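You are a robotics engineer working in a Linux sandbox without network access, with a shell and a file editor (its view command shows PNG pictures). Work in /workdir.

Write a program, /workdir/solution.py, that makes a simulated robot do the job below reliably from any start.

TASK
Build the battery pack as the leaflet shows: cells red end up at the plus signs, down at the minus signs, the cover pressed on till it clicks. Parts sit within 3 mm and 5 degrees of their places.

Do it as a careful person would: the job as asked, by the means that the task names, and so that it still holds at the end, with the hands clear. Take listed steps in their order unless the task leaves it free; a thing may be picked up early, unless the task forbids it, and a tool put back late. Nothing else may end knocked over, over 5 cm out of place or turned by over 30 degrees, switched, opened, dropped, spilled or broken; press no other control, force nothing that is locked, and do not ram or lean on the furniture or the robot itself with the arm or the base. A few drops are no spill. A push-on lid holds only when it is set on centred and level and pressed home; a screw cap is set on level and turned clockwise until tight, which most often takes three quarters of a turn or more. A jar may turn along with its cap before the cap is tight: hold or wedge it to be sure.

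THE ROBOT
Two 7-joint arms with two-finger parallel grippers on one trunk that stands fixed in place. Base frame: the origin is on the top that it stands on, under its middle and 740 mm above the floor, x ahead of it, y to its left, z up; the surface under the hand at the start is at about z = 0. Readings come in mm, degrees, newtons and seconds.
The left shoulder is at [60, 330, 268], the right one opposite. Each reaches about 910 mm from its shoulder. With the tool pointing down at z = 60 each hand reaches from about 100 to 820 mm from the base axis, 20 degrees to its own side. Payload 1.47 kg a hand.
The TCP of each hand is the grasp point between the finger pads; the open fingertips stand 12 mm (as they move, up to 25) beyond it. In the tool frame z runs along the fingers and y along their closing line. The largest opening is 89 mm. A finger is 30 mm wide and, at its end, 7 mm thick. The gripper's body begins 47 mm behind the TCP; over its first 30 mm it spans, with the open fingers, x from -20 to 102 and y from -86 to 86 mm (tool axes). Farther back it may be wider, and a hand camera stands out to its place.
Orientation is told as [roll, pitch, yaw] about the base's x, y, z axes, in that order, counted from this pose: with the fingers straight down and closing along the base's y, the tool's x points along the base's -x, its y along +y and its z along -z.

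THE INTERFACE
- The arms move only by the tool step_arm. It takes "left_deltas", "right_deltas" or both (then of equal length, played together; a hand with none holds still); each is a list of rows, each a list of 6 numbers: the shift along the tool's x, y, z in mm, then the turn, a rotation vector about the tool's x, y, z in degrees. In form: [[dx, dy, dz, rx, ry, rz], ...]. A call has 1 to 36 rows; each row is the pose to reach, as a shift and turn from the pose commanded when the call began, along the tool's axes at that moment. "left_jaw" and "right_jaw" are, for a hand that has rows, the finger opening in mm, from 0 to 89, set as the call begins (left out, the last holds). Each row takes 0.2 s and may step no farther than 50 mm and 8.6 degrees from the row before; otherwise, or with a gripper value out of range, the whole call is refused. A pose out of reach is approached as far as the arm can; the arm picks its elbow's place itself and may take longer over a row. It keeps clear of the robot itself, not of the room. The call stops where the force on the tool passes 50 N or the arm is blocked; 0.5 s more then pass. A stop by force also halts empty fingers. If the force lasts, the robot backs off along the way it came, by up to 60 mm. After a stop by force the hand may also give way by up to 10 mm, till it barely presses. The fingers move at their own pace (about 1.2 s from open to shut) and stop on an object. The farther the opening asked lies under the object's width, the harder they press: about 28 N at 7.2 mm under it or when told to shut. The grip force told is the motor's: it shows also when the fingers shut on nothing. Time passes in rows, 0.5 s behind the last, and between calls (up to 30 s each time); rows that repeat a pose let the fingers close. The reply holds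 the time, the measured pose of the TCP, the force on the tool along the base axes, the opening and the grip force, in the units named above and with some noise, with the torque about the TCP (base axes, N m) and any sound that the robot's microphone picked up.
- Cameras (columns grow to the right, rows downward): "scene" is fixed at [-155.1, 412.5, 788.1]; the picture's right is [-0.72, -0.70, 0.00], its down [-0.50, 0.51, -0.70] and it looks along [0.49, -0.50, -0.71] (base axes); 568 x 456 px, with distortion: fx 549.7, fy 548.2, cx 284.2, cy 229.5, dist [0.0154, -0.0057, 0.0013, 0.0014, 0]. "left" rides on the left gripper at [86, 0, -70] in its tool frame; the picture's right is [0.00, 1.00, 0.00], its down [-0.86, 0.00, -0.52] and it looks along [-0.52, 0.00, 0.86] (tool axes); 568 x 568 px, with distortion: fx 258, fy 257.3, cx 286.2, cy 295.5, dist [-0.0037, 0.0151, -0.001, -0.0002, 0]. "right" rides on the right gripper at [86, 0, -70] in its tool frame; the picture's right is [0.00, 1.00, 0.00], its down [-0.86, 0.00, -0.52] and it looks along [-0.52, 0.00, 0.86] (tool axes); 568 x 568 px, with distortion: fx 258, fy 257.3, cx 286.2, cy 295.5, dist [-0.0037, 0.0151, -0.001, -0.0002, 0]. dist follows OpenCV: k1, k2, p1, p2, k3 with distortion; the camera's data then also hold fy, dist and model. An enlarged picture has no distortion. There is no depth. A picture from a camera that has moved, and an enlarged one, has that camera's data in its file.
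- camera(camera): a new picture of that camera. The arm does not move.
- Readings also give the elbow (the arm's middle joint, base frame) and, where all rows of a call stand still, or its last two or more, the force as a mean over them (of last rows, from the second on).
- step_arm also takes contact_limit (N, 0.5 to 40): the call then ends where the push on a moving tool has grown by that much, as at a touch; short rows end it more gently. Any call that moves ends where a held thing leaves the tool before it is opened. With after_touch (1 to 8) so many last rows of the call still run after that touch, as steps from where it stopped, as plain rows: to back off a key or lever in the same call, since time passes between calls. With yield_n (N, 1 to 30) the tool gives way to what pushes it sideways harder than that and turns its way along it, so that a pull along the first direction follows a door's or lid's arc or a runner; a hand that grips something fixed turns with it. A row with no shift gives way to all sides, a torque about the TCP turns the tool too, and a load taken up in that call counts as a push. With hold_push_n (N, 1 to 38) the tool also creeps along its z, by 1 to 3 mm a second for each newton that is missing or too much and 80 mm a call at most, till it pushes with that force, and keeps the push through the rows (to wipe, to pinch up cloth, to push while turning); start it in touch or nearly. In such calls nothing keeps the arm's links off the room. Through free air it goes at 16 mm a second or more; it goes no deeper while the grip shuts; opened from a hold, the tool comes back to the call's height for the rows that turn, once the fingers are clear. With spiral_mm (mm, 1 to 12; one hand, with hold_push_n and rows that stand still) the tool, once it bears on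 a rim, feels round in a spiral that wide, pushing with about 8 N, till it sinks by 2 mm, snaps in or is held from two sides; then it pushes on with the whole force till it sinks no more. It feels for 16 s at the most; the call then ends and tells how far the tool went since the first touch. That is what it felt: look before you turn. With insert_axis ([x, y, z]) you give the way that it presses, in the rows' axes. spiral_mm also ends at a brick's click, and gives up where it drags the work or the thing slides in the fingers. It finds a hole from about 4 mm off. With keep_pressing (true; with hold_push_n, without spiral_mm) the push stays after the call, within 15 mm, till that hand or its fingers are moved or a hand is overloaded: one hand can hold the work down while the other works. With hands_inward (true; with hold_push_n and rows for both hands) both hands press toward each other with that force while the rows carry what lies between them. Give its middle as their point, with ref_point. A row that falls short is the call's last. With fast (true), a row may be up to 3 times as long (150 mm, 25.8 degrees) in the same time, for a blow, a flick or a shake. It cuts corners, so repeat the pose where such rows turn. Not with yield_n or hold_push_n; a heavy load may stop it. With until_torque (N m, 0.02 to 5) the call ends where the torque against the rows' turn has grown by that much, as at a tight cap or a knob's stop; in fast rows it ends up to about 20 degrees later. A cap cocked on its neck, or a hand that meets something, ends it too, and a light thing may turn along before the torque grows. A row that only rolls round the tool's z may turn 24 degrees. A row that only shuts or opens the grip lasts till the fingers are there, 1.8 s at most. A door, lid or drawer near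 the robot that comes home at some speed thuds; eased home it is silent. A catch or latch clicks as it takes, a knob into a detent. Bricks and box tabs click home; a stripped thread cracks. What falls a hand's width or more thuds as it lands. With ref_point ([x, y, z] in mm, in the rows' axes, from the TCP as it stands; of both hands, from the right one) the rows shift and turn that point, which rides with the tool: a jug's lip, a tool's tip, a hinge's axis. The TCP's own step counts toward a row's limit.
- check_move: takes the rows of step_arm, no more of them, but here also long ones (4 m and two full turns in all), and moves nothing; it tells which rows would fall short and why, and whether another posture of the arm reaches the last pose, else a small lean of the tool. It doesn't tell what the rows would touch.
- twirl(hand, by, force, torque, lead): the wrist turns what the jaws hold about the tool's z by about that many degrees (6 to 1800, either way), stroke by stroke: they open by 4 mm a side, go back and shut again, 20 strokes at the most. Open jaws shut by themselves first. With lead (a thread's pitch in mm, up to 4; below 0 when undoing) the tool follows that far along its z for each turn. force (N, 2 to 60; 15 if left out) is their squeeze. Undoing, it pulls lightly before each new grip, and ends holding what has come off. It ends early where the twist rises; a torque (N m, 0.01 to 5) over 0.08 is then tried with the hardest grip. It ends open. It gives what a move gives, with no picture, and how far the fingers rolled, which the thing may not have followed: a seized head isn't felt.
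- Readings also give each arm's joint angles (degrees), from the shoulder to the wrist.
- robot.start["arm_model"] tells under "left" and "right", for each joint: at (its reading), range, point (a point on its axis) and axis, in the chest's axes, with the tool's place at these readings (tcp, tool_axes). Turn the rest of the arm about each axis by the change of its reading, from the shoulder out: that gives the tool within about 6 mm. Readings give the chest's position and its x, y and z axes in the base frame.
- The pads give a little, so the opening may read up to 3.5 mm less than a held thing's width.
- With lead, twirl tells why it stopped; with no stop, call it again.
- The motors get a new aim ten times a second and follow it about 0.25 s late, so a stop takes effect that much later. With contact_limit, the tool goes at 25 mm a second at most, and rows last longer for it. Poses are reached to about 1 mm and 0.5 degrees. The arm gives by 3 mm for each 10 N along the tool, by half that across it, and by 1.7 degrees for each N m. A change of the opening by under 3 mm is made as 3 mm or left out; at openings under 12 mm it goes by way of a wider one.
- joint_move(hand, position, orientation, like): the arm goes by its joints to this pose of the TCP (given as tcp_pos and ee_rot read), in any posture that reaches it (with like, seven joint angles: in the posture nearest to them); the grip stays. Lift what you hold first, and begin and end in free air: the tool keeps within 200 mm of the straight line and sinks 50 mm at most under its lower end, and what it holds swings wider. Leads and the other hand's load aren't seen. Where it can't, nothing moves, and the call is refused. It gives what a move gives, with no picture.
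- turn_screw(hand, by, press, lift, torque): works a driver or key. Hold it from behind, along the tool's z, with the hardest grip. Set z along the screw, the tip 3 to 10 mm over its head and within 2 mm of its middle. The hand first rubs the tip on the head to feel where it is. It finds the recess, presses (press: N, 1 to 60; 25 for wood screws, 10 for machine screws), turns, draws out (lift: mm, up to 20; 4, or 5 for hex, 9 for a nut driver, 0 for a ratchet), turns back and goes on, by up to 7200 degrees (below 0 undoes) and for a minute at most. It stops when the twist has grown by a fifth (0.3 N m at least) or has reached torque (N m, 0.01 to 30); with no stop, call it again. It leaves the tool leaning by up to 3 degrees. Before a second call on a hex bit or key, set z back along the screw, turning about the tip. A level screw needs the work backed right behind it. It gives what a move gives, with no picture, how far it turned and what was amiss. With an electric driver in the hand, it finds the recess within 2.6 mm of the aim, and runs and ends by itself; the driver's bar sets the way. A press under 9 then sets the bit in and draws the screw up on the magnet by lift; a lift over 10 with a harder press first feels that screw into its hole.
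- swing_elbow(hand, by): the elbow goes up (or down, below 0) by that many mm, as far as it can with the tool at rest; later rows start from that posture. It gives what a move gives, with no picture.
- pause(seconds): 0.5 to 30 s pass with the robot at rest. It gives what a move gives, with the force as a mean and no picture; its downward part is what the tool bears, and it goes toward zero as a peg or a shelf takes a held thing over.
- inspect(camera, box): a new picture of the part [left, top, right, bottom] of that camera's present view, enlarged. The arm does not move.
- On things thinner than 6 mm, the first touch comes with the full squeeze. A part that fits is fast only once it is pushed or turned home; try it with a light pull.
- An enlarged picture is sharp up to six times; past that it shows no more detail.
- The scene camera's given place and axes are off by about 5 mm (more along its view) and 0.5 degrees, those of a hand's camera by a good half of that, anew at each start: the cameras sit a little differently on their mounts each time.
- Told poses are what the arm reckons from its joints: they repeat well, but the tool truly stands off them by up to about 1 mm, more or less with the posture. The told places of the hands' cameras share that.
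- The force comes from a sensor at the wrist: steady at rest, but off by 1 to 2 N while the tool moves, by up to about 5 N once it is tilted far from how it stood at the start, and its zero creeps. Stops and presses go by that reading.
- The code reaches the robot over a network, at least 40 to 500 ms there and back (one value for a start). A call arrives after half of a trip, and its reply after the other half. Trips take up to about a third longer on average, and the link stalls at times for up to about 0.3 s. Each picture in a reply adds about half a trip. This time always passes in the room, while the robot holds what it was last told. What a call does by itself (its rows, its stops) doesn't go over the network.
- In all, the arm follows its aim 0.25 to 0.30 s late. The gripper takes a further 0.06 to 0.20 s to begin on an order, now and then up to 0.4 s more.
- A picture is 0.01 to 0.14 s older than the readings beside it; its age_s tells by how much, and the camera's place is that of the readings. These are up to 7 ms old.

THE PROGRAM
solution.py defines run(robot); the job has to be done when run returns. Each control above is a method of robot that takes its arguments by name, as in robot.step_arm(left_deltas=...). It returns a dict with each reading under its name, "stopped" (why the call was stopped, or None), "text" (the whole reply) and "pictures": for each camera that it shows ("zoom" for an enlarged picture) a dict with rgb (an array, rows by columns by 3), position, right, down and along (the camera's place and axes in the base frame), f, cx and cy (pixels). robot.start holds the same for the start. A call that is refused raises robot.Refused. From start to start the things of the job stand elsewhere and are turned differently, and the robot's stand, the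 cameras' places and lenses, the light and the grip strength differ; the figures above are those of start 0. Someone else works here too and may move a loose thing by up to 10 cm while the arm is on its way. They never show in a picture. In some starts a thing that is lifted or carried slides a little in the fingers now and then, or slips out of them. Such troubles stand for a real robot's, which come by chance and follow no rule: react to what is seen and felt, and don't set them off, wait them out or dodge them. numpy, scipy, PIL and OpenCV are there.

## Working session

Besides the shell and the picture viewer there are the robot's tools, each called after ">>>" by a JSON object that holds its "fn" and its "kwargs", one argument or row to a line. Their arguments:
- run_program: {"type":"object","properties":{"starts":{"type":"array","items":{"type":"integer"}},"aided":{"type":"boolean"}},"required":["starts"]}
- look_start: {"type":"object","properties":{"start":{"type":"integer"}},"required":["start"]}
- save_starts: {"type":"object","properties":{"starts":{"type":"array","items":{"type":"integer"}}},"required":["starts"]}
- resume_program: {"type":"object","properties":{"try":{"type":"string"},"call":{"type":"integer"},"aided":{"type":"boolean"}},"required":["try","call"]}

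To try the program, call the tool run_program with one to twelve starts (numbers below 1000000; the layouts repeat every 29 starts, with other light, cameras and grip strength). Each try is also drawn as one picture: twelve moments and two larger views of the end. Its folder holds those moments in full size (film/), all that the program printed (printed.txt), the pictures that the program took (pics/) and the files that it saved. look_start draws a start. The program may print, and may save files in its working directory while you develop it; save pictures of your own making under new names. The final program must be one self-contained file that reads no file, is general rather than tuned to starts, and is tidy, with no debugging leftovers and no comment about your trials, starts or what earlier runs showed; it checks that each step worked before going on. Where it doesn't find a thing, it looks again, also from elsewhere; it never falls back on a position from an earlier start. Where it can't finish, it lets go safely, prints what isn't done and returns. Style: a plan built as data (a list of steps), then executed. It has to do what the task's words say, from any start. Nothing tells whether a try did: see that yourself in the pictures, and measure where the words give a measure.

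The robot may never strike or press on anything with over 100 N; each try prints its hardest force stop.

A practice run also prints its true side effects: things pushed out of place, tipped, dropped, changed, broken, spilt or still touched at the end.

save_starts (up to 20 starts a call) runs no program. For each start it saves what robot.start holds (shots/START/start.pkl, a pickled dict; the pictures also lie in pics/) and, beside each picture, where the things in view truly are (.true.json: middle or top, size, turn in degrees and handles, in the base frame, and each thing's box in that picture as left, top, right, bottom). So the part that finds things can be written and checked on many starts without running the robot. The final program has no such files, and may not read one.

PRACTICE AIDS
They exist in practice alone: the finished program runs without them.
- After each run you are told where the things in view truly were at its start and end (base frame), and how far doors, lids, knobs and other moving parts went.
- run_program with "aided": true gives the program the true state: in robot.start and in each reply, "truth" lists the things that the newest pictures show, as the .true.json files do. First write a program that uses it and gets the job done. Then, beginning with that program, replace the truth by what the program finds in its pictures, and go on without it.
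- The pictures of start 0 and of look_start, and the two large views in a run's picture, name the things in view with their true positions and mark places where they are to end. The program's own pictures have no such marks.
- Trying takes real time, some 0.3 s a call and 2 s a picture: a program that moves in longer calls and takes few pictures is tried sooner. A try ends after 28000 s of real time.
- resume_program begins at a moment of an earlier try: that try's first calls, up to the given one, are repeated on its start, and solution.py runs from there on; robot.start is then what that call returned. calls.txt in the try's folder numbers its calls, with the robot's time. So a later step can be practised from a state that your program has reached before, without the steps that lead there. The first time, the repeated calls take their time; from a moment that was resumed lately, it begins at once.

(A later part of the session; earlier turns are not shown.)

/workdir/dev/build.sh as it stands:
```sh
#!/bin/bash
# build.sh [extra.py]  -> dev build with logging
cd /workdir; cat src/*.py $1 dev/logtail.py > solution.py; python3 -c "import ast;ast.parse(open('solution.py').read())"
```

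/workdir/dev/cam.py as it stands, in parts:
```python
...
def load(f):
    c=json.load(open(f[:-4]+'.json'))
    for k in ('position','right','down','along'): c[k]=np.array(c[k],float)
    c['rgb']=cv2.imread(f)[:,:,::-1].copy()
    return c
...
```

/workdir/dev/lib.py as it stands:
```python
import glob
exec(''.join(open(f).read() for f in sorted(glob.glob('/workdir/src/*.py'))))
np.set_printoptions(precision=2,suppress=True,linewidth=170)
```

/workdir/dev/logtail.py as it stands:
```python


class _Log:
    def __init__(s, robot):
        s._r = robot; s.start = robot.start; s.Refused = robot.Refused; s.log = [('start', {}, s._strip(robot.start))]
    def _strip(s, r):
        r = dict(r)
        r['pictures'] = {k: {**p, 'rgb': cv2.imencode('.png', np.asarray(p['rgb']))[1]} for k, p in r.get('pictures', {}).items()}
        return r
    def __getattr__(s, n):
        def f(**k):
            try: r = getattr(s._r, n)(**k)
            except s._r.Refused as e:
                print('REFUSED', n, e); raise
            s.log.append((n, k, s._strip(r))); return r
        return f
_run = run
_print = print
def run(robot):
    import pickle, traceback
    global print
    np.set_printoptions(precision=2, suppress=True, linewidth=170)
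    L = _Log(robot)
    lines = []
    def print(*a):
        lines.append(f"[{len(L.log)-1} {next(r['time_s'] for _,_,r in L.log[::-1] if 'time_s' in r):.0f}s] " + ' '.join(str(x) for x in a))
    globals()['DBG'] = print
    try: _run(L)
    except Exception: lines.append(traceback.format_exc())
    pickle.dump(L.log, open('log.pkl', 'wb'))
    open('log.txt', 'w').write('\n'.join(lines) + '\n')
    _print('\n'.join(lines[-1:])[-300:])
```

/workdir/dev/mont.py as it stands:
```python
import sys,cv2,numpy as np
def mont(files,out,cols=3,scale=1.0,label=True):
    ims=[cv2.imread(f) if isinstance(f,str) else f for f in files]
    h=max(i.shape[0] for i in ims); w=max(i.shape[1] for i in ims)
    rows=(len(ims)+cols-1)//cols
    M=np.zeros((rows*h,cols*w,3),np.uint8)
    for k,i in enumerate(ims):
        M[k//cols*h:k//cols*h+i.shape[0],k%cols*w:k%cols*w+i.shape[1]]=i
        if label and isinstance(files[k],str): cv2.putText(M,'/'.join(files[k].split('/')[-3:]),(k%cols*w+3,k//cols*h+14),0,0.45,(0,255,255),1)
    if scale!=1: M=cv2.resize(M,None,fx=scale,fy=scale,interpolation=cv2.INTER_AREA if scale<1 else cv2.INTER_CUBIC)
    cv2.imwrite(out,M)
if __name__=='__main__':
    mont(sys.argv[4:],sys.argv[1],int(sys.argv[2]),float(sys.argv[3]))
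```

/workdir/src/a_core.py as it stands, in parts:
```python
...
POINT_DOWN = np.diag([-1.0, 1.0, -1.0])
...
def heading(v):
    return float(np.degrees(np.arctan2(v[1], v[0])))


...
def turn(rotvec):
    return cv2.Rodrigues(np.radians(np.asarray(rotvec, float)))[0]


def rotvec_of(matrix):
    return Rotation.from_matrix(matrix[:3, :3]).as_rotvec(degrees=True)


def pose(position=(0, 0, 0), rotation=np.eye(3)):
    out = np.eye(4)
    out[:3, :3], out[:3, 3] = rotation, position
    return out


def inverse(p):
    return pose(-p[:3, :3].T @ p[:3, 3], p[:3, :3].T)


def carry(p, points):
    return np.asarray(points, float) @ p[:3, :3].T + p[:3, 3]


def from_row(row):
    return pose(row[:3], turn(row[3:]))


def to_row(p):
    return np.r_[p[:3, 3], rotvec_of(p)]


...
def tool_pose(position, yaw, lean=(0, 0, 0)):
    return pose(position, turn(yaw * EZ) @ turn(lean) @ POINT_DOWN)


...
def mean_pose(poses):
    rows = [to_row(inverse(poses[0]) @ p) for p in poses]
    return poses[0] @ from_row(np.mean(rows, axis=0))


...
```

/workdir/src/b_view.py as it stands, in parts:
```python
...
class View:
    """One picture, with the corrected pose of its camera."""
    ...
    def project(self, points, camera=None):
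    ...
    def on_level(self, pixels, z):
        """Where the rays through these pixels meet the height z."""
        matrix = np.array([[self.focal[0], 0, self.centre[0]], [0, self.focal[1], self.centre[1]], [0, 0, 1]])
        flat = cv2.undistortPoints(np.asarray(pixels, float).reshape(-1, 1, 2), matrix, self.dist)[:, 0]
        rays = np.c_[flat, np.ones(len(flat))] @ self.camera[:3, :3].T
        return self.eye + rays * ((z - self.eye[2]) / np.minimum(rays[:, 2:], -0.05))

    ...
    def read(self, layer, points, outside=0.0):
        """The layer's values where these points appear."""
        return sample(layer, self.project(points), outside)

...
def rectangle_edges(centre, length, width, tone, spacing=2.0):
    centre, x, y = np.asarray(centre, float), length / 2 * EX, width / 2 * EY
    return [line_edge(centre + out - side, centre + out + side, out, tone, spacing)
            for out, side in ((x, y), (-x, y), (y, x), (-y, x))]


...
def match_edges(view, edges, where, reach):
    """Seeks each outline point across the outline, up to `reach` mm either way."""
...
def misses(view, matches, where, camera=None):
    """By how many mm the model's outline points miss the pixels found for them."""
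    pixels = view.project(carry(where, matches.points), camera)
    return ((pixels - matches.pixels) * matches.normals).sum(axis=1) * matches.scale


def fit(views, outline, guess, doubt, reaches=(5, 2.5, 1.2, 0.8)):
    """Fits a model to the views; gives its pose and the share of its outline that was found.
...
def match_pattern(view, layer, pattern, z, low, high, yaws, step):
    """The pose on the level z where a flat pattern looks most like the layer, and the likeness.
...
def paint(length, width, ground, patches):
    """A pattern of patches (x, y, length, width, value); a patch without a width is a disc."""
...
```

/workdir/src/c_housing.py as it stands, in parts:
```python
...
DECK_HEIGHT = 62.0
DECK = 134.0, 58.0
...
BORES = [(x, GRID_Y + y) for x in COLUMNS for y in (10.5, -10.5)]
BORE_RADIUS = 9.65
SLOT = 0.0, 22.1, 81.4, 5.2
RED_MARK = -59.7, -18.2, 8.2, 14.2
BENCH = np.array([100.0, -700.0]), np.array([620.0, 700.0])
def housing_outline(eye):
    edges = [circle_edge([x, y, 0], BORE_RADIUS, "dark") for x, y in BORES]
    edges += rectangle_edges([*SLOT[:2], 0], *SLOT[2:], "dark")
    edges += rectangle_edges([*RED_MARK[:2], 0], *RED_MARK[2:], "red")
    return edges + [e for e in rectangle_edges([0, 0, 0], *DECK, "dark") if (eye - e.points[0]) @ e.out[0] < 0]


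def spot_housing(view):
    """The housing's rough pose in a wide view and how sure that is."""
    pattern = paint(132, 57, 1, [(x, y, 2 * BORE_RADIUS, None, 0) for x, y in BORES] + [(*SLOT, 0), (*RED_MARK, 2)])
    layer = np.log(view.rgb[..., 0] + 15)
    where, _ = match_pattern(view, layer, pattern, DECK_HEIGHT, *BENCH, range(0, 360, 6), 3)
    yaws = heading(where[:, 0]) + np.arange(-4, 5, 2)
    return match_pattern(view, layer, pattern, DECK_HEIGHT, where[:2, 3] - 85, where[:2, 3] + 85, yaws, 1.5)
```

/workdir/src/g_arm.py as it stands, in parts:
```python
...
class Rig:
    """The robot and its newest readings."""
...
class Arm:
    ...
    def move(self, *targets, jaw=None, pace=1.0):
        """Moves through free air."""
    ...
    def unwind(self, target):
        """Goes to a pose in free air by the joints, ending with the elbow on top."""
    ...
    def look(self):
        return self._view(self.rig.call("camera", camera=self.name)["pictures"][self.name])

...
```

```bash
cd /workdir; ls runs; cat runs/007*/log.txt runs/012*/log.txt; head -2 runs/008*/log.txt runs/009*/log.txt
```

```text
003_start0
004_start0
005_start0
006_start0
007_start14
007_start16
007_start22
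007_start25
007_start3
007_start7
[1 6s] right [ 11.2 -40.6  -0.3 139.7  -0.3  81.1 -79. ] [ 10.63 -40.81   0.   139.87  -0.01  80.93 -79.37]
[2 12s] left [ -30.8  -33.4    1.5  135.3    0.5   78.1 -119.5] [ -29.19  -33.48    0.    135.37    0.     78.12 -119.19]
[4 14s] left [ 0.35  1.45 -1.1  -0.    0.2   0.1 ] [ 0.35  1.45 -1.1  -0.    0.2   0.1 ] [-11.7 -44.5  37.1 152.9  27.5  67.6 -84.6]
[6 19s] left [-0.14 -0.55 -1.5   0.1   0.    0.3 ] [-0.14 -0.55 -1.5   0.1   0.    0.3 ] [   8.6  -25.5   33.5  148.9   17.2   53.9 -151.2]
[8 23s] left [ 0.15 -0.05 -0.1  -0.    0.1   0.3 ] [ 0.15 -0.05 -0.1  -0.    0.1   0.3 ] [-10.2 -33.1  48.2 152.9  30.1  54.5 -75.8]
[10 28s] left [-0.19  0.35 -0.2   0.1   0.2   0.2 ] [-0.19  0.35 -0.2   0.1   0.2   0.2 ] [-15.5 -57.4  56.8 150.6  46.5  75.8   9.4]
[12 32s] left [ 0.42 -0.15  0.5   0.2   0.4  -0.1 ] [ 0.42 -0.15  0.5   0.2   0.4  -0.1 ] [ -6.9 -40.3  33.2 158.   24.7  59.5 -83.2]
[18 41s] left [ -24.   -33.4   -4.1  135.2   -2.2   78.2 -116.9]
[20 44s] right [ 1.35 -0.25 -0.6   0.    0.    0.1 ] [ 1.35 -0.25 -0.6   0.    0.    0.1 ] [ 22.   -6.8  31.3 129.5   4.2  56.4 -39. ]
[22 48s] right [-0.14 -1.25 -0.2  -0.4  -0.1  -0.1 ] [-0.14 -1.25 -0.2  -0.4  -0.1  -0.1 ] [  25.9   10.5   35.9  117.8   -7.6   53.5 -114.3]
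[24 52s] right [ 0.15  0.15 -0.6   0.1   0.    0.1 ] [ 0.15  0.15 -0.6   0.1   0.    0.1 ] [ 30.7   7.2  27.8 124.1  -4.3  49.6 -28.7]
[26 57s] right [-0.09 -0.25 -0.9  -0.2   0.2  -0.1 ] [-0.09 -0.25 -0.9  -0.2   0.2  -0.1 ] [ 39.5   4.8  26.7 121.3  -2.9  54.5  67.7]
[28 61s] right [-0.38  0.25  0.6   0.1   0.3   0.2 ] [-0.38  0.25  0.6   0.1   0.3   0.2 ] [ 33.3  -6.1  19.1 135.    3.   50.6 -39.4]
Traceback (most recent call last):
  File "solution.py", line 585, in run
    try: _run(L)
         ~~~~^^^
  File "solution.py", line 555, in run
    a.move(tool_pose([h[0]-20,h[1]+330*a.side,190],a.work_yaw));
    ~~~~~~^^^^^^^^^^^^^^^^^^^^^^^^^^^^^^^^^^^^^^^^^^^^^^^^^^^^^
  File "solution.py", line 485, in move
    raise Trouble(f"the {self.name} arm was {reply['stopped']}")
<run_path>.Trouble: the right arm was stopped in row 4 (right hand): the arm was blocked; the commanded pose is now the measured one

[1 3s] right [ -1.1 -41.6   0.1 140.3   0.1  81.4 -91.2] [ -1.01 -41.8    0.   140.39   0.    81.4  -91.  ]
[2 9s] left [ -18.4  -38.3   -0.8  138.4   -0.6   79.9 -108.8] [ -19.42  -38.3     0.    138.36    0.     79.92 -109.42]
[4 12s] left [ 1.15  1.25 -0.3  -0.   -0.1  -0.1 ] [ 1.15  1.25 -0.3  -0.   -0.1  -0.1 ] [ -5.2 -25.5  37.1 142.8  17.4  59.3 -69.9]
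[6 16s] left [-0.24 -0.15  0.4  -0.1  -0.    0.1 ] [-0.24 -0.15  0.4  -0.1  -0.    0.1 ] [  11.    -8.7   33.1  136.5    6.1   51.  -140.1]
[8 20s] left [ 0.25 -0.35  0.4  -0.3  -0.    0.1 ] [ 0.25 -0.35  0.4  -0.3  -0.    0.1 ] [ -1.2 -11.4  41.6 141.4  10.4  47.9 -57.3]
[10 24s] left [-0.09 -0.05  0.3   0.    0.2  -0.1 ] [-0.09 -0.05  0.3   0.    0.2  -0.1 ] [-10.2 -28.   57.  141.1  27.4  58.1  28.2]
[12 28s] left [ 0.62 -0.25  0.    0.3   0.2   0.2 ] [ 0.62 -0.25  0.    0.3   0.2   0.2 ] [  2.3 -22.2  29.2 147.8  13.5  52.2 -68.8]
[18 37s] left [ -11.2  -38.6   -6.   138.3   -3.8   80.2 -105.4]
[20 40s] right [-0.65  0.35  0.3  -0.1  -0.2   0.4 ] [-0.65  0.35  0.3  -0.1  -0.2   0.4 ] [  8.7 -10.7  34.7 132.6   7.   56.4 -50.6]
[22 44s] right [-0.14 -0.15 -0.5  -0.1  -0.3  -0.  ] [-0.14 -0.15 -0.5  -0.1  -0.3  -0.  ] [  16.     5.9   37.3  122.7   -4.8   52.5 -123.9]
[24 48s] right [-0.95  0.95 -0.3   0.2  -0.1   0.  ] [-0.95  0.95 -0.3   0.2  -0.1   0.  ] [ 18.5   3.5  31.3 128.4  -2.3  48.8 -38.8]
[26 52s] right [ 0.51  0.15 -0.3   0.    0.2  -0.2 ] [ 0.51  0.15 -0.3   0.    0.2  -0.2 ] [ 23.6  -1.3  33.9 127.9   0.6  53.1  57. ]
[28 57s] right [-0.38 -0.15  0.2   0.1   0.    0.2 ] [-0.38 -0.15  0.2   0.1   0.    0.2 ] [ 22.5  -8.7  20.3 137.4   4.   50.9 -49.7]
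[34 65s] right [  9.  -42.1  -7.2 140.4  -4.8  81.6 -85.4]
[1 3s] right [ -37.4  -27.7    0.3  131.3    0.4   76.3 -127.1] [ -36.95  -27.69    0.    131.27   -0.     76.42 -126.92]
[2 6s] left [ 21.3 -37.8  -0.6 138.1  -0.1  79.7 -69.3] [ 20.87 -37.77   0.   138.07   0.    79.7  -69.15]
[4 8s] left [ 0.15 -0.75  1.    0.2  -0.1   0.  ] [ 0.15 -0.75  1.    0.2  -0.1   0.  ] [ 31.8   6.2  23.3 116.4  -3.2  58.  -33.3]
[6 12s] left [-0.74 -0.25  0.5  -0.3   0.    0.  ] [-0.74 -0.25  0.5  -0.3   0.    0.  ] [  30.8   24.1   33.7  101.   -15.4   59.8 -109.8]
[8 16s] left [-0.25 -0.35  0.7  -0.2  -0.1  -0.2 ] [-0.25 -0.35  0.7  -0.2  -0.1  -0.2 ] [ 38.8  18.5  20.7 109.5  -7.9  53.6 -26.6]
[10 20s] left [ 0.81  0.45  0.2  -0.1   0.2  -0.1 ] [ 0.81  0.45  0.2  -0.1   0.2  -0.1 ] [ 53.   15.7  12.6 107.   -4.1  57.6  67.5]
[12 24s] left [-0.48  0.05  0.    0.    0.   -0.1 ] [-0.48  0.05  0.    0.    0.   -0.1 ] [ 36.8   5.7  16.9 121.8  -2.1  52.7 -35.1]
[18 31s] left [ 27.8 -37.9  -5.2 138.   -3.2  79.7 -65.6]
[20 34s] right [-0.05 -1.05  1.1   0.   -0.2   0.1 ] [-0.05 -1.05  1.1   0.   -0.2   0.1 ] [-18.8 -38.9  33.6 151.8  22.5  64.  -91.7]
[22 37s] right [ 0.66 -0.15  1.1   0.4   0.1  -0.  ] [ 0.66 -0.15  1.1   0.4   0.1  -0.  ] [   3.4  -24.9   28.4  149.9   14.1   53.4 -159. ]
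[24 41s] right [-0.85 -0.45  0.8   0.3   0.1  -0.2 ] [-0.85 -0.45  0.8   0.3   0.1  -0.2 ] [-14.9 -29.4  41.8 153.2  24.7  52.6 -82.8]
[26 45s] right [-0.59  0.15  0.3  -0.1   0.2  -0.1 ] [-0.59  0.15  0.3  -0.1   0.2  -0.1 ] [-21.9 -55.5  53.  153.1  43.2  73.5   0.2]
[28 49s] right [ 0.52  0.05  0.3   0.1   0.1  -0.  ] [ 0.52  0.05  0.3   0.1   0.1  -0.  ] [-15.9 -35.1  30.3 155.9  20.4  57.1 -91.8]
[34 56s] right [ -32.9  -27.7   -3.3  131.1   -1.5   76.6 -125.4]
[1 4s] right [ -43.8  -21.1    0.6  126.     0.2   75.2 -133.4] [ -43.06  -21.32    0.    126.26   -0.01   75.07 -133.04]
[2 6s] left [ 30.  -33.5  -0.6 135.3  -0.2  78.  -60.4] [ 29.4  -33.34   0.   135.27  -0.    78.07 -60.62]
[4 9s] left [ 0.35  1.15  1.6  -0.2  -0.    0.1 ] [ 0.35  1.15  1.6  -0.2  -0.    0.1 ] [ 41.6   8.2  23.  114.1  -3.6  58.4 -23.9]
[6 12s] left [ 0.76 -0.05 -0.1  -0.4   0.1  -0.1 ] [ 0.76 -0.05 -0.1  -0.4   0.1  -0.1 ] [  39.8   27.5   33.8   96.1  -17.    62.  -101.1]
[8 16s] left [-0.65  0.35  0.4  -0.1  -0.2   0.2 ] [-0.65  0.35  0.4  -0.1  -0.2   0.2 ] [ 47.8  21.   20.4 105.8  -8.7  54.9 -18.2]
[10 19s] left [-0.79 -0.35 -0.2   0.3   0.1   0.1 ] [-0.79 -0.35 -0.2   0.3   0.1   0.1 ] [ 63.2  20.1  10.6 100.7  -4.4  59.9  75.4]
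[12 22s] left [-0.38  0.35  0.4  -0.    0.2   0.1 ] [-0.38  0.35  0.4  -0.    0.2   0.1 ] [ 45.4   7.4  17.9 120.   -2.7  52.8 -25.3]
[18 28s] left [ 37.  -33.4  -5.8 135.1  -3.2  78.4 -57.3]
[20 31s] right [-0.15  0.45  0.5  -0.2  -0.1  -0.1 ] [-0.15  0.45  0.5  -0.2  -0.1  -0.1 ] [ -21.   -57.7   27.6  161.8   24.    73.9 -102.5]
[22 34s] right [-0.74  0.25  0.8   0.   -0.2   0.1 ] [-0.74  0.25  0.8   0.   -0.2   0.1 ] [   8.2  -44.4   22.1  162.8   17.6   60.4 -164.4]
[24 38s] right [-0.15  0.75 -0.1   0.1  -0.1   0.2 ] [-0.15  0.75 -0.1   0.1  -0.1   0.2 ] [-12.4 -50.5  37.  165.2  31.4  62.9 -92.2]
[26 42s] right [ 0.51 -0.55  0.4  -0.1   0.2  -0.1 ] [ 0.51 -0.55  0.4  -0.1   0.2  -0.1 ] [-19.6 -79.7  46.3 163.5  45.2  91.   -7.8]
[28 45s] right [-0.38 -0.25  0.2   0.2   0.1   0.1 ] [-0.38 -0.25  0.2   0.2   0.1   0.1 ] [ -15.7  -53.4   22.3  166.6   19.5   66.2 -100. ]
[34 51s] right [ -31.   -21.6  -10.1  126.1   -3.9   75.3 -129.3]
[1 2s] right [ -18.5  -38.4   -0.3  138.5    0.    80.1 -108.7] [ -18.83  -38.59    0.    138.55    0.     80.04 -108.82]
[2 5s] left [ -1.6 -41.6  -0.1 140.3  -0.1  81.5 -91.5] [ -1.69 -41.79   0.   140.38   0.    81.41 -91.71]
[4 8s] left [ 0.75  0.75 -1.1   0.    0.    0.3 ] [ 0.75  0.75 -1.1   0.    0.    0.3 ] [  8.6 -11.9  34.8 133.4   8.   56.7 -51.9]
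[6 12s] left [ 0.26 -0.25 -0.4  -0.1  -0.3  -0.1 ] [ 0.26 -0.25 -0.4  -0.1  -0.3  -0.1 ] [  16.3    5.1   37.1  123.5   -4.2   52.5 -124.1]
[8 16s] left [-0.35 -0.25  0.    0.   -0.1   0.  ] [-0.35 -0.25  0.    0.   -0.1   0.  ] [ 18.1   2.4  31.8 129.6  -1.8  48.3 -38.9]
[10 19s] left [-0.29 -0.05  0.3  -0.    0.1   0.2 ] [-0.29 -0.05  0.3  -0.    0.1   0.2 ] [ 22.4  -2.2  35.1 128.8   1.5  53.   56.4]
[12 23s] left [ 0.42  0.05 -0.2  -0.1   0.1   0.  ] [ 0.42  0.05 -0.2  -0.1   0.1   0.  ] [ 22.2  -9.6  20.5 138.2   4.5  50.9 -50.4]
[18 31s] left [  8.9 -42.2  -7.5 140.3  -5.   81.7 -86. ]
[20 33s] right [ 0.45 -0.25  1.7  -0.   -0.3  -0.1 ] [ 0.45 -0.25  1.7  -0.   -0.3  -0.1 ] [ -4.7 -25.4  37.3 143.   17.2  59.  -69.3]
[22 37s] right [ 0.26 -0.45 -0.2   0.3  -0.1   0.  ] [ 0.26 -0.45 -0.2   0.3  -0.1   0.  ] [   9.4   -9.    35.4  136.5    6.4   51.3 -139.6]
[24 41s] right [-0.75  0.75  0.2   0.1  -0.   -0.3 ] [-0.75  0.75  0.2   0.1  -0.   -0.3 ] [ -2.8 -12.   43.8 141.5  11.3  48.  -57.5]
[26 45s] right [-0.39  0.25  0.   -0.4   0.1   0.1 ] [-0.39  0.25  0.   -0.4   0.1   0.1 ] [-10.3 -27.9  57.7 140.6  27.2  58.5  29.2]
[28 49s] right [ 0.02  0.15  0.5  -0.    0.2   0.2 ] [ 0.02  0.15  0.5  -0.    0.2   0.2 ] [  3.1 -22.1  29.1 147.8  13.5  52.5 -67.8]
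[34 56s] right [ -10.9  -38.9   -5.8  138.5   -3.7   80.1 -104.8]
[1 2s] right [ -1.2 -42.    0.5 140.6   0.3  81.3 -91. ] [ -0.4  -41.82   0.   140.43   0.    81.38 -90.37]
[2 8s] left [ -18.2  -38.2   -1.4  138.4   -0.8   79.7 -109.1] [ -19.97  -38.06    0.    138.25    0.     79.81 -109.99]
[4 11s] left [ 0.25  0.15 -0.3   0.1   0.    0.  ] [ 0.25  0.15 -0.3   0.1   0.    0.  ] [ -5.  -26.1  36.4 143.4  17.6  59.3 -70.7]
[6 14s] left [ 0.16 -0.15 -0.4  -0.    0.2   0.1 ] [ 0.16 -0.15 -0.4  -0.    0.2   0.1 ] [  11.6   -9.5   32.3  137.1    6.6   51.3 -140.8]
[8 18s] left [-0.25  0.25 -0.2  -0.2   0.1  -0.2 ] [-0.25  0.25 -0.2  -0.2   0.1  -0.2 ] [ -0.7 -12.5  40.9 142.2  11.3  48.  -57.9]
[10 21s] left [-0.39 -0.15 -0.1   0.    0.    0.1 ] [-0.39 -0.15 -0.1   0.    0.    0.1 ] [ -9.9 -28.8  56.4 141.5  28.   58.6  27.3]
[12 25s] left [-0.28  0.25 -0.2  -0.1   0.2  -0.1 ] [-0.28  0.25 -0.2  -0.1   0.2  -0.1 ] [  2.5 -22.7  28.6 148.1  13.6  52.8 -69. ]
[18 31s] left [ -10.9  -38.5   -6.7  138.2   -4.2   80.1 -105.7]
[20 33s] right [ 1.25 -0.05 -0.2   0.1  -0.2   0.  ] [ 1.25 -0.05 -0.2   0.1  -0.2   0.  ] [  8.6 -10.1  35.5 132.    7.   56.8 -50.2]
[22 37s] right [ 0.66 -0.15  0.2  -0.2   0.4   0.2 ] [ 0.66 -0.15  0.2  -0.2   0.4   0.2 ] [  15.4    6.6   38.2  122.1   -4.5   52.9 -123.7]
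[24 40s] right [ 0.35 -0.15  0.1   0.1   0.1  -0.2 ] [ 0.35 -0.15  0.1   0.1   0.1  -0.2 ] [ 18.3   3.7  32.1 128.4  -2.4  48.5 -38.3]
[26 44s] right [-0.39 -0.05 -0.2  -0.1   0.1  -0.1 ] [-0.39 -0.05 -0.2  -0.1   0.1  -0.1 ] [ 23.6  -0.8  34.5 127.4   0.4  53.4  57.6]
[28 47s] right [-0.48  0.05  0.1  -0.1   0.1   0.  ] [-0.48  0.05  0.1  -0.1   0.1   0.  ] [ 22.3  -8.7  21.  137.3   4.   50.7 -49.5]
[34 53s] right [  9.4 -42.   -6.9 140.1  -4.8  81.9 -85.1]cat: 'runs/012*/log.txt': No such file or directory
head: cannot open 'runs/008*/log.txt' for reading: No such file or directory
head: cannot open 'runs/009*/log.txt' for reading: No such file or directory
```

```bash
cd /workdir/dev; cat >> lib.py <<'E'
import pickle
from mont import mont
def loadlog(d):
    L=pickle.load(open(glob.glob(f'/workdir/runs/{d}')[0]+'/log.pkl','rb'))
    for n,k,r in L:
        for p in r['pictures'].values(): p['rgb']=cv2.imdecode(p['rgb'],1)
    return L
def pics(L): return [(i,k.get('camera'),p,r) for i,(n,k,r) in enumerate(L) if i for p in r['pictures'].values()]
def meas(r,h): return pose(r[h+'_tcp_pos'],Rotation.from_euler('xyz',r[h+'_ee_rot'],degrees=True).as_matrix()@POINT_DOWN)
def draw(v,items,label='',gain=1):
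    im=np.clip(v.rgb[:,:,::-1]*gain,0,255).astype(np.uint8).copy()
    for outline,w in items:
        for e in outline(carry(inverse(w),v.eye)):
            for p in v.project(carry(w,e.points)): cv2.circle(im,(int(p[0]*16),int(p[1]*16)),12,(255,255,0),-1,cv2.LINE_AA,4)
    cv2.putText(im,label,(4,16),0,0.55,(0,255,255),2)
    return im
DBG=print
E
python3 - <<'E'
from lib import *
L=loadlog('007_start14')
for n,k,r in L[-4:]: print(n,r['time_s'],r['right_tcp_pos'],r['right_contact_force'],r['right_joint angles'],r['right_elbow'])
print(np.array(k['right_deltas']))
E
```

```text
step_arm 64.2 [280.0, -149.1, 280.4] [0.1, -0.3, 0.4] [30.7, -39.1, 6.7, 141.9, 4.4, 77.0, -55.1] [-66.9, -398.0, 528.0]Traceback (most recent call last):
  File "<stdin>", line 3, in <module>
KeyError: 'time_s'
```

View /workdir/runs/007_start14/film.png

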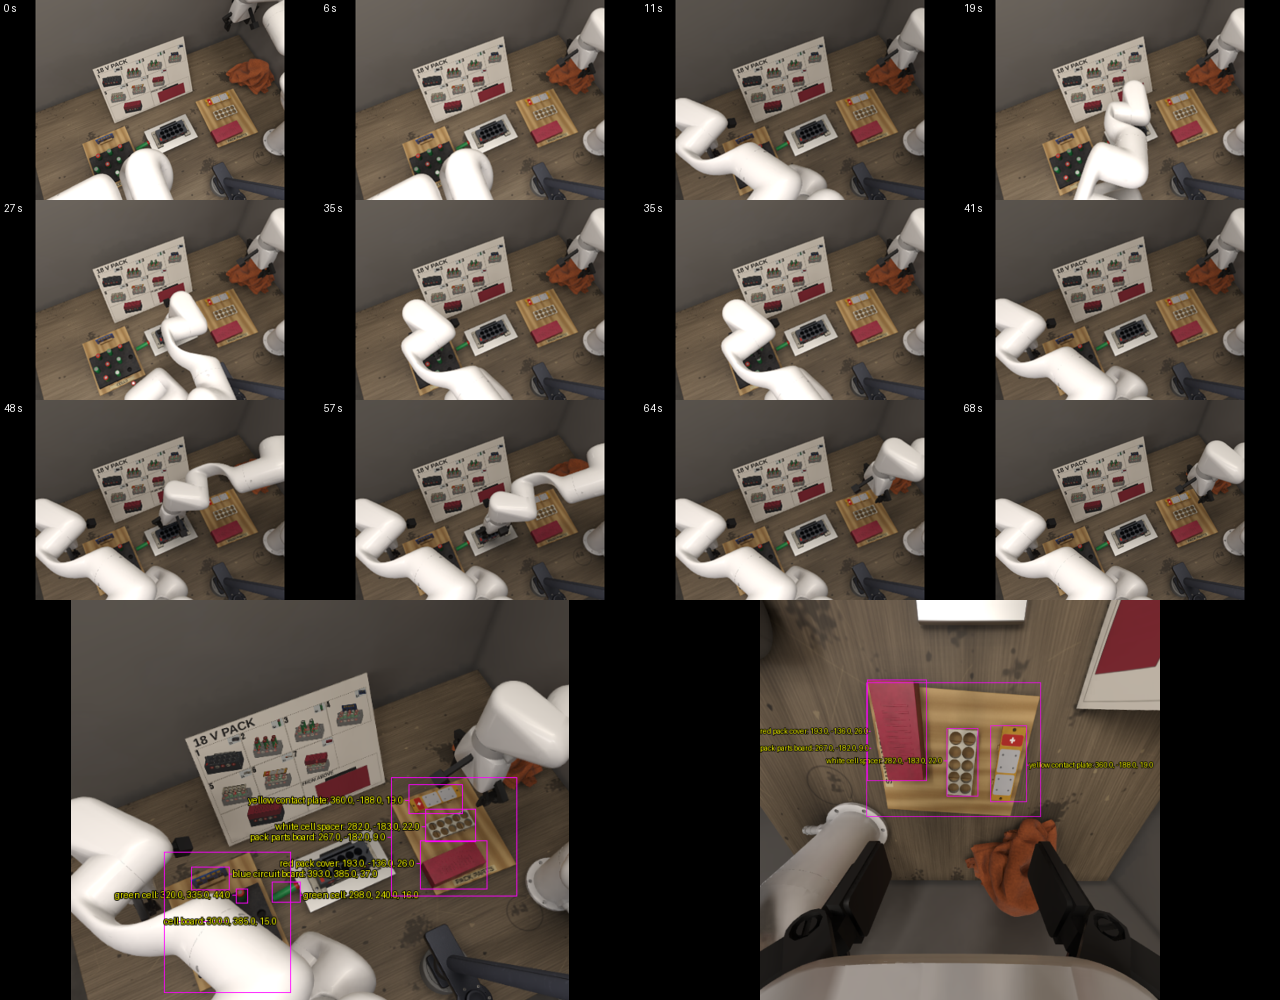

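```bash
cd /workdir/dev; python3 - <<'E'
from lib import *
L=loadlog('007_start14')
print([k for k in L[-3][2]],L[-3][2]['text'])
n,k,r=L[-1]; print(n,r['time_s'],r['right_tcp_pos'],r['right_contact_force'],r['right_joint angles'],r['right_elbow'])
print(np.array(k['right_deltas'])[:,:3].tolist())
for d in sorted(glob.glob('/workdir/runs/007*')):
    L=loadlog(d.split('/')[-1])
    print(d,[min((r[h+'_elbow'] for n,k,r in L if h+'_elbow' in r)) for h in ('left','right')])
E
cd /workdir; cat > dev/x2.py <<'E'
def run(robot):
    rig=Rig(robot)
    for a in (rig.right,rig.left):
        a.unwind(tool_pose([400,280*a.side,330],180))
    for a in rig.arms:
        a.move(tool_pose([400,280*a.side,380],180,(0,-35,0))); a.look()
E
dev/build.sh dev/x2.py
```

```text
['stopped', 'text', 'taken', 'truth', 'pictures'] taken
step_arm 67.7 [282.7, -173.7, 250.8] [0.0, -0.3, -0.1] [26.6, -41.6, 6.7, 148.1, 4.7, 73.4, -59.7] [-82.1, -394.0, 521.9]
[[-10.011521968388166, 1.2406250000000227, 11.259759523058449], [-30.034565905164527, 3.7218750000000114, 33.7792785691754], [-50.057609841940916, 6.203125, 56.29879761529233], [-70.08065377871728, 8.684374999999989, 78.81831666140928], [-80.09217574710544, 9.925000000000011, 90.07807618446773], [-80.09217574710544, 9.925000000000011, 90.07807618446773]]
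/workdir/runs/007_start14 [[-150.9, 225.9, 449.9], [-88.1, -359.0, 524.9]]
/workdir/runs/007_start16 [[-104.0, 313.9, 515.9], [-95.1, -361.1, 520.0]]
/workdir/runs/007_start22 [[-68.0, 380.9, 531.9], [-132.0, -208.0, 460.0]]
/workdir/runs/007_start25 [[-42.1, 388.9, 540.9], [-193.1, -200.1, 356.1]]
/workdir/runs/007_start3 [[-96.0, 361.2, 519.9], [-107.8, -313.9, 513.1]]
/workdir/runs/007_start7 [[-107.0, 314.1, 513.9], [-97.0, -326.0, 521.0]]
```

>>> {"fn": "run_program", "kwargs": {
  "starts": [14],
  "aided": true
}}

```text
start 14: the program ran to its end; ended at 13 s after 6 calls; force stops 0; side effects: none; picture: runs/008_start14/film.png
truly, at the start (base frame, mm): green cell middle [220.0, 435.0, 44.0], turned -90.0 degrees; green cell middle [220.0, 385.0, 44.0], turned -90.0 degrees; green cell middle [154.0, 341.0, 33.0], turned -67.0 degrees; green cell middle [270.0, 460.0, 44.0], turned -90.0 degrees; green cell middle [270.0, 410.0, 44.0], turned -90.0 degrees; green cell middle [270.0, 360.0, 44.0], turned -90.0 degrees; green cell middle [298.0, 240.0, 16.0], turned -176.0 degrees; green cell middle [320.0, 435.0, 44.0], turned -90.0 degrees; green cell middle [320.0, 385.0, 44.0], turned -90.0 degrees; green cell middle [320.0, 335.0, 44.0], turned -90.0 degrees; blue circuit board middle [393.0, 385.0, 37.0], turned -90.0 degrees; white cell spacer middle [282.0, -183.0, 22.0], turned -94.0 degrees; yellow contact plate middle [360.0, -188.0, 19.0], turned -94.0 degrees; red pack cover middle [193.0, -136.0, 26.0], turned -91.0 degrees; orange t-shirt middle [405.0, -414.0, 35.0], its own corners (two of the hem, then the upper outer ends) [[410.0, -333.0, 2.0], [428.0, -409.0, 1.0], [307.0, -430.0, 1.0], [478.0, -353.0,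 3.0]], the middle of its top edge [352.0, -506.0, 2.0], 17% lying open; pack parts board middle [267.0, -182.0, 9.0], turned -94.0 degrees
truly, at the end (base frame, mm): green cell middle [220.0, 435.0, 44.0], turned -90.0 degrees; green cell middle [220.0, 385.0, 44.0], turned -90.0 degrees; green cell middle [154.0, 341.0, 33.0], turned -67.0 degrees; green cell middle [270.0, 460.0, 44.0], turned -90.0 degrees; green cell middle [270.0, 410.0, 44.0], turned -90.0 degrees; green cell middle [270.0, 360.0, 44.0], turned -90.0 degrees; green cell middle [298.0, 240.0, 16.0], turned -176.0 degrees; green cell middle [320.0, 435.0, 44.0], turned -90.0 degrees; green cell middle [320.0, 385.0, 44.0], turned -90.0 degrees; green cell middle [320.0, 335.0, 44.0], turned -90.0 degrees; blue circuit board middle [393.0, 385.0, 37.0], turned -90.0 degrees; white cell spacer middle [282.0, -183.0, 22.0], turned -94.0 degrees; yellow contact plate middle [360.0, -188.0, 19.0], turned -94.0 degrees; red pack cover middle [193.0, -136.0, 26.0], turned -91.0 degrees; orange t-shirt middle [405.0, -414.0, 35.0], its own corners (two of the hem, then the upper outer ends) [[410.0, -333.0, 2.0], [428.0, -409.0, 1.0], [307.0, -430.0, 1.0], [478.0, -353.0, 3.0]], the middle of its top edge [352.0, -506.0, 2.0], 17% lying open; battery leaflet middle [554.0, 109.0, 133.0], turned -90.0 degrees
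```

```bash
cd /workdir/dev; python3 - <<'E'
from lib import *
L=loadlog('008_start14')
mont([cv2.rotate(p['rgb'][:,:,::-1].copy(),cv2.ROTATE_180) for i,c,p,r in pics(L)],'/workdir/view/a.png',2,1.3)
print([(t['name'],t.get('centre'),t.get('size')) for i,c,p,r in pics(L) for t in r['truth'] if 'cell' not in t['name']])
E
```

```text
[('blue circuit board', [393.0, 385.0, 37.0], [80.0, 4.0, 55.0]), ('yellow contact plate', [360.0, -188.0, 19.0], [128.0, 36.0, 4.0]), ('red pack cover', [193.0, -136.0, 26.0], [134.0, 58.0, 33.0]), ('orange t-shirt', [405.0, -414.0, 35.0], None), ('pack parts board', [267.0, -182.0, 9.0], [210.0, 250.0, 17.0]), ('blue circuit board', [393.0, 385.0, 37.0], [80.0, 4.0, 55.0]), ('yellow contact plate', [360.0, -188.0, 19.0], [128.0, 36.0, 4.0]), ('red pack cover', [193.0, -136.0, 26.0], [134.0, 58.0, 33.0]), ('orange t-shirt', [405.0, -414.0, 35.0], None), ('battery leaflet', [554.0, 109.0, 133.0], [420.0, 193.0, 265.0])]
```

View /workdir/view/a.png

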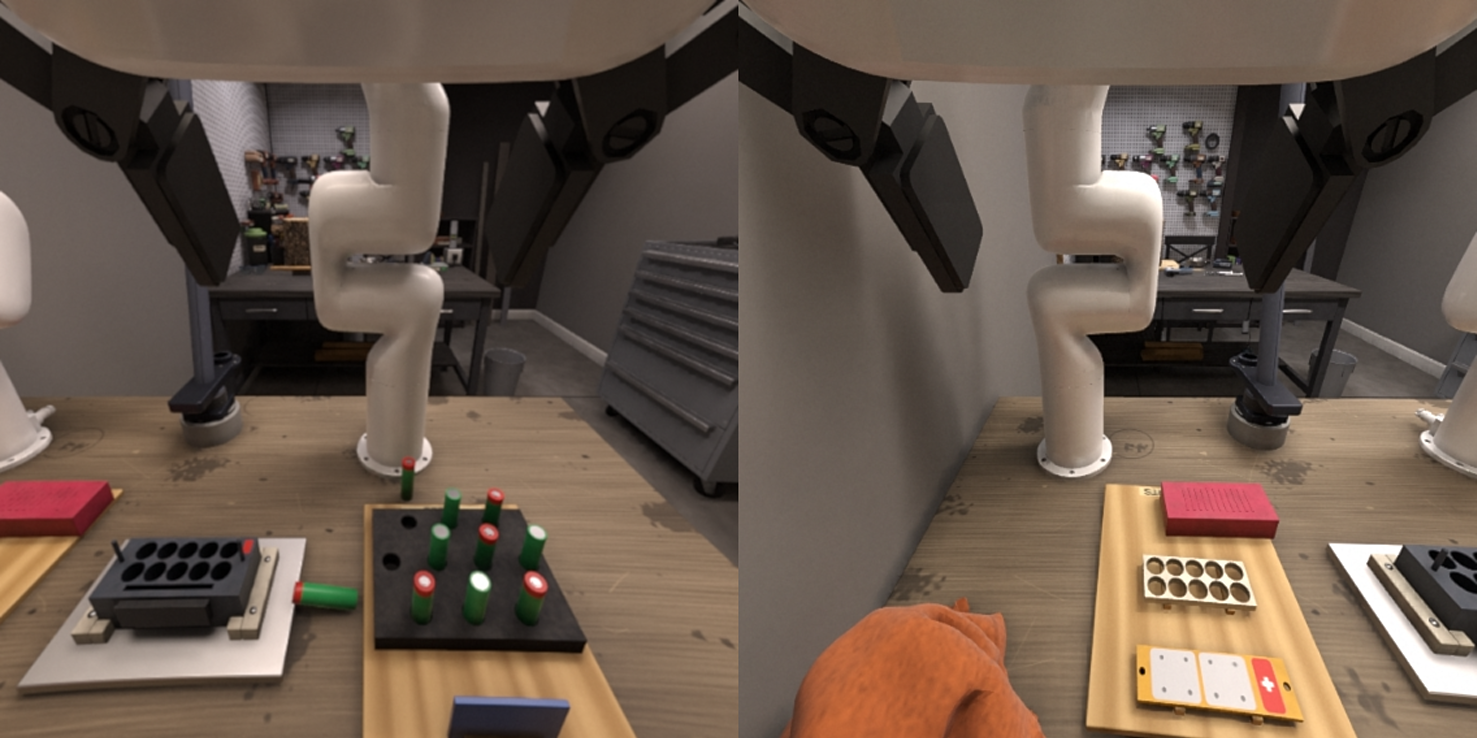

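```bash
cd /workdir/dev; cat > t4.py <<'E'
from lib import *
L=loadlog('008_start14')
v=View(pics(L)[1][2]); print('wall',v.on_level([[567-(1000-738)/1.3,567-400/1.3],[567-(895-738)/1.3,567-590/1.3]],0))
class R: pass
def rig_of(L):
    r=R(); r.start=L[0][2]; return Rig(r)
def chain(a,q):
    link=a.chest;P=[];A=[]
    for ang,pt,ax in zip(q-a.model['at'],a.model['point'],a.model['axis']):
        P.append(carry(link,pt));A.append(link[:3,:3]@ax)
        r=turn(ang*ax); link=link@pose(pt-r@pt,r)
    return link@pose(a.model['tcp'],a.model['tool_axes'].T),np.array(P),np.array(A)
L=loadlog('007_start14'); rig=rig_of(L)
for k in (-4,-1):
    T,P,A=chain(rig.right,np.array(L[k][2]['right_joint angles'])); print(P[3],A[3])
def follow(a,q,poses,w):
    for p in poses:
        for it in range(3):
            T,P,A=chain(a,q)
            J=np.r_[np.cross(A,T[:3,3]-P).T,A.T]
            e=np.r_[p[:3,3]-T[:3,3],np.radians(rotvec_of(p[:3,:3]@T[:3,:3].T))]
            q=q+np.degrees(w*(np.linalg.pinv(J*w)@e))
    return q
last=L[0][2]
for n,k,r in L[1:]:
    if n=='step_arm':
        a=rig.left if 'left_deltas' in k else rig.right
        q=np.array(last[a.name+'_joint angles']); T0=meas(last,a.name)
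        q1=follow(a,q,[T0@from_row(np.array(x)) for x in k[a.name+'_deltas']],np.ones(7))
        print(a.name,np.array(r[a.name+'_joint angles']),(q1-r[a.name+'_joint angles']).round(0))
    if 'time_s' in r: last=r
E
python3 t4.py
```

```text
wall [[-112.77 -504.63   -0.  ]
 [ 277.59 -507.29    0.  ]]
[ -67.21 -398.32  528.43] [-0.58  0.81 -0.07]
[ -81.8  -394.07  521.89] [-0.52  0.85 -0.08]
left [-11.7 -44.5  37.1 152.9  27.5  67.6 -84.6] [ 0.  1.  0. -0. -0. -0.  0.]
left [   8.6  -25.5   33.5  148.9   17.2   53.9 -151.2] [-1. -0.  1.  0.  1.  0. -0.]
left [-10.2 -33.1  48.2 152.9  30.1  54.5 -75.8] [ 1.  1. -1.  0. -1. -0.  1.]
left [-15.5 -57.4  56.8 150.6  46.5  75.8   9.4] [-0. -0.  0. -0.  0.  0. -1.]
left [ -6.9 -40.3  33.2 158.   24.7  59.5 -83.2] [-0. -0.  1. -0. -0.  0. -0.]
left [ -16.6  -54.     7.1  149.4    6.1   84.5 -102.9] [ 0. -0. -0.  0. -0. -0.  0.]
left [ -22.2  -44.3   -1.4  159.9   -1.1   64.6 -112.8] [ 0. -0. -0.  0.  0. -0.  0.]
left [ -24.   -33.4   -4.1  135.2   -2.2   78.2 -116.9] [ 0. -0. -0.  0. -0. -0.  0.]
right [ 22.   -6.8  31.3 129.5   4.2  56.4 -39. ] [-2. -0.  2.  0.  0. -0. -1.]
right [  25.9   10.5   35.9  117.8   -7.6   53.5 -114.3] [ 0.  1.  0. -1. -0.  1.  1.]
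right [ 30.7   7.2  27.8 124.1  -4.3  49.6 -28.7] [ 0. -0. -0.  0.  0. -1. -0.]
right [ 39.5   4.8  26.7 121.3  -2.9  54.5  67.7] [ 0. -0. -0.  0.  0. -0. -0.]
right [ 33.3  -6.1  19.1 135.    3.   50.6 -39.4] [ 0.  0.  0. -0. -1.  1.  0.]
right [ 30.7 -39.1   6.7 141.9   4.4  77.  -55.1] [-0. -0.  0.  0.  0. -0. -0.]
right [ 26.6 -41.6   6.7 148.1   4.7  73.4 -59.7] [-1. -3. -9. 12. -6. -9. -5.]
```

```bash
cd /workdir/src; python3 - <<'E'
s=open('c_housing.py').read()
s=s[:s.index('def spot_housing')]+'''def spot_housing(view, near=None):
    """The housing's rough pose in a view, sought everywhere or near a pose, and how sure that is."""
    pattern = paint(132, 57, 1, [(x, y, 2 * BORE_RADIUS, None, 0) for x, y in BORES] + [(*SLOT, 0), (*RED_MARK, 2)])
    layer = np.log(view.rgb[..., 0] + 15)
    if near is None:
        near, _ = match_pattern(view, layer, pattern, DECK_HEIGHT, *BENCH, range(0, 360, 6), 3)
    yaws = heading(near[:, 0]) + np.arange(-4, 5, 2)
    return match_pattern(view, layer, pattern, DECK_HEIGHT, near[:2, 3] - 100, near[:2, 3] + 100, yaws, 1.5)


def calibrate(views, guesses):
    """The camera's true pose on its mount and the housing's pose, from views round the housing."""
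    poses = [fit([v], housing_outline, g, (5, 5, 5, 1, 1, 3), (3, 2, 1, 0.7))[0] for v, g in zip(views, guesses)]
    matched = [match_edges(v, housing_outline(carry(inverse(p), v.eye)), p, 0.7) for v, p in zip(views, poses)]
    start = mean_pose(guesses)

    def errors(x):
        where, correction = start @ from_row(x[:6]), from_row(x[6:12])
        parts = [misses(v, m, where, v.told @ correction @ from_row(play)) / 0.15
                 for v, m, play in zip(views, matched, x[12:].reshape(-1, 6))]
        return np.concatenate([np.arctan(np.concatenate(parts)), x / doubt])

    doubt = np.r_[50, 50, 0.2, 0.1, 0.1, 10, 4, 4, 4, 0.6, 0.6, 0.6, np.tile([0.2, 0.2, 0.2, 0.03, 0.03, 0.03], len(views))]
    x = least_squares(errors, first_calibration(views, poses, start), x_scale=np.minimum(doubt, 1)).x
    DBG('calib', x[6:12], (start @ from_row(x[:6]))[:3, 3], rotvec_of(start @ from_row(x[:6])), 'play', x[12:].reshape(-1, 6).std(axis=0), 'med', np.median(np.abs(errors(x))).round(2) * 0.15)
    return from_row(x[6:12]), start @ from_row(x[:6]), float(np.mean(np.abs(errors(x)) < 1))


def first_calibration(views, poses, start):
    """Unknowns for `calibrate` that already explain each view by itself."""
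    plays = [to_row(inverse(v.told) @ start @ inverse(p) @ v.camera) for v, p in zip(views, poses)]
    return np.concatenate([np.zeros(12), *plays])


'''
open('c_housing.py','w').write(s)
E
cd ../dev; cat > t5.py <<'E'
from lib import *
import time
ims=[]; cal={}; res={}
for d in sorted(glob.glob('/workdir/runs/007*')):
    n=d.split('/')[-1]; L=loadlog(n)
    for h in ('left','right'):
        V=[View(p) for i,c,p,r in pics(L) if c==h][:5]
        H=spot_housing(View(L[0][2]['pictures']['scene']))[0]
        G=[spot_housing(v,H) for v in V]
        print(n[4:],h,round(min(g[1] for g in G),2),end=' ')
        c,w,q=calibrate(V,[g[0] for g in G]); cal[n,h]=(c,w)
        for v in V:
            v.camera=v.told@c
            p,sh=fit([v],housing_outline,w,(1,1,1,.2,.2,1),(1,.7))
            for k,e in enumerate(housing_outline(carry(inverse(p),v.eye))[:18]+rectangle_edges([0,0,0],*DECK,'dark')):
                m=match_edges(v,[e],p,.7)
                if len(m.scale): res.setdefault(k,[]).append(np.median(misses(v,m,p)))
            if n=='007_start25' : ims.append(draw(v,[(housing_outline,w)],f'{sh:.2f}',1.5))
print({k:round(float(np.median(v)),2) for k,v in res.items()})
pickle.dump(cal,open('cal007.pkl','wb'))
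mont(ims[:4]+ims[5:9],'/workdir/view/a.png',4,0.8)
E
time python3 t5.py
```

```text
start14 left 0.37 calib [-1.28 -2.5  -1.95 -0.04 -0.04 -0.22] [294.03  99.42  62.  ] [ -0.13   0.2  -89.93] play [0.1  0.04 0.27 0.01 0.   0.01] med 0.063
start14 right 0.31 calib [ 1.3   0.53  0.26  0.04  0.02 -0.49] [293.23  99.33  62.  ] [ -0.17   0.13 -89.66] play [0.23 0.08 0.15 0.01 0.01 0.03] med 0.063
start16 left 0.51 calib [-1.77 -0.92 -0.21 -0.23 -0.38 -0.08] [343.15  49.57  62.  ] [ -0.16   0.1  -90.03] play [0.06 0.14 0.24 0.01 0.01 0.02] med 0.0765
start16 right 0.23 calib [ -0.91  18.07 -13.69  -0.26  -0.12   0.67] [359.84  12.25  61.95] [  0.    -0.01 -94.31] play [0.04 0.07 0.03 0.01 0.   0.  ] med 0.23399999999999999
start22 left 0.32 calib [ 1.85  0.75  1.09 -0.2  -0.33  0.55] [ 344.66 -151.     62.  ] [ -0.17   0.06 -90.36] play [0.25 0.15 0.23 0.01 0.01 0.02] med 0.078
start22 right 0.26 calib [-0.32 -0.93 -0.71  0.1   0.51 -0.52] [ 343.31 -149.67   62.  ] [ -0.14   0.14 -89.54] play [0.29 0.14 0.28 0.   0.02 0.02] med 0.087
start25 left 0.51 calib [ 1.78 -0.96 -4.23 -0.1  -0.45  0.17] [ 294.18 -199.65   61.99] [ -0.33   0.12 -89.93] play [0.07 0.07 0.16 0.01 0.   0.01] med 0.0735
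start25 right 0.27 calib [ 0.24 -1.91 -0.67  0.06  0.33 -0.19] [ 294.63 -198.89   62.  ] [ -0.15   0.11 -89.86] play [0.1  0.09 0.07 0.01 0.01 0.02] med 0.087
start3 left 0.3 calib [10.98 -8.82 -1.58 -0.06 -0.05 -0.31] [334.64 -38.52  62.01] [ -0.1    0.   -90.16] play [0.02 0.01 0.05 0.   0.   0.01] med 0.1875
start3 right 0.49 calib [-1.49  2.5   1.13 -0.28 -0.03  0.52] [344.82 -50.47  62.  ] [ -0.03   0.04 -90.  ] play [0.07 0.03 0.06 0.01 0.01 0.01] med 0.084
start7 left 0.29 calib [-2.22  0.61  0.71  0.03 -0.19 -0.2 ] [344.86  50.39  62.  ] [ -0.07   0.12 -89.9 ] play [0.04 0.09 0.1  0.   0.   0.01] med 0.069
start7 right 0.26 calib [  3.36   1.24 -28.41  -0.11  -0.39   0.92] [354.86  35.01  61.94] [  0.    -0.03 -90.69] play [0.06 0.09 0.08 0.01 0.01 0.  ] med 0.23249999999999998
{0: -0.03, 1: -0.07, 2: -0.06, 3: -0.06, 4: -0.06, 5: -0.06, 6: -0.05, 7: -0.05, 8: -0.04, 9: -0.03, 10: 0.06, 11: 0.05, 12: 0.04, 13: -0.04, 14: 0.12, 15: 0.2, 16: -0.96, 19: 0.01, 20: -0.82, 21: -0.2, 18: -0.0, 17: 1.29}
real	0m10.536s
user	0m16.584s
sys	0m0.195s
```

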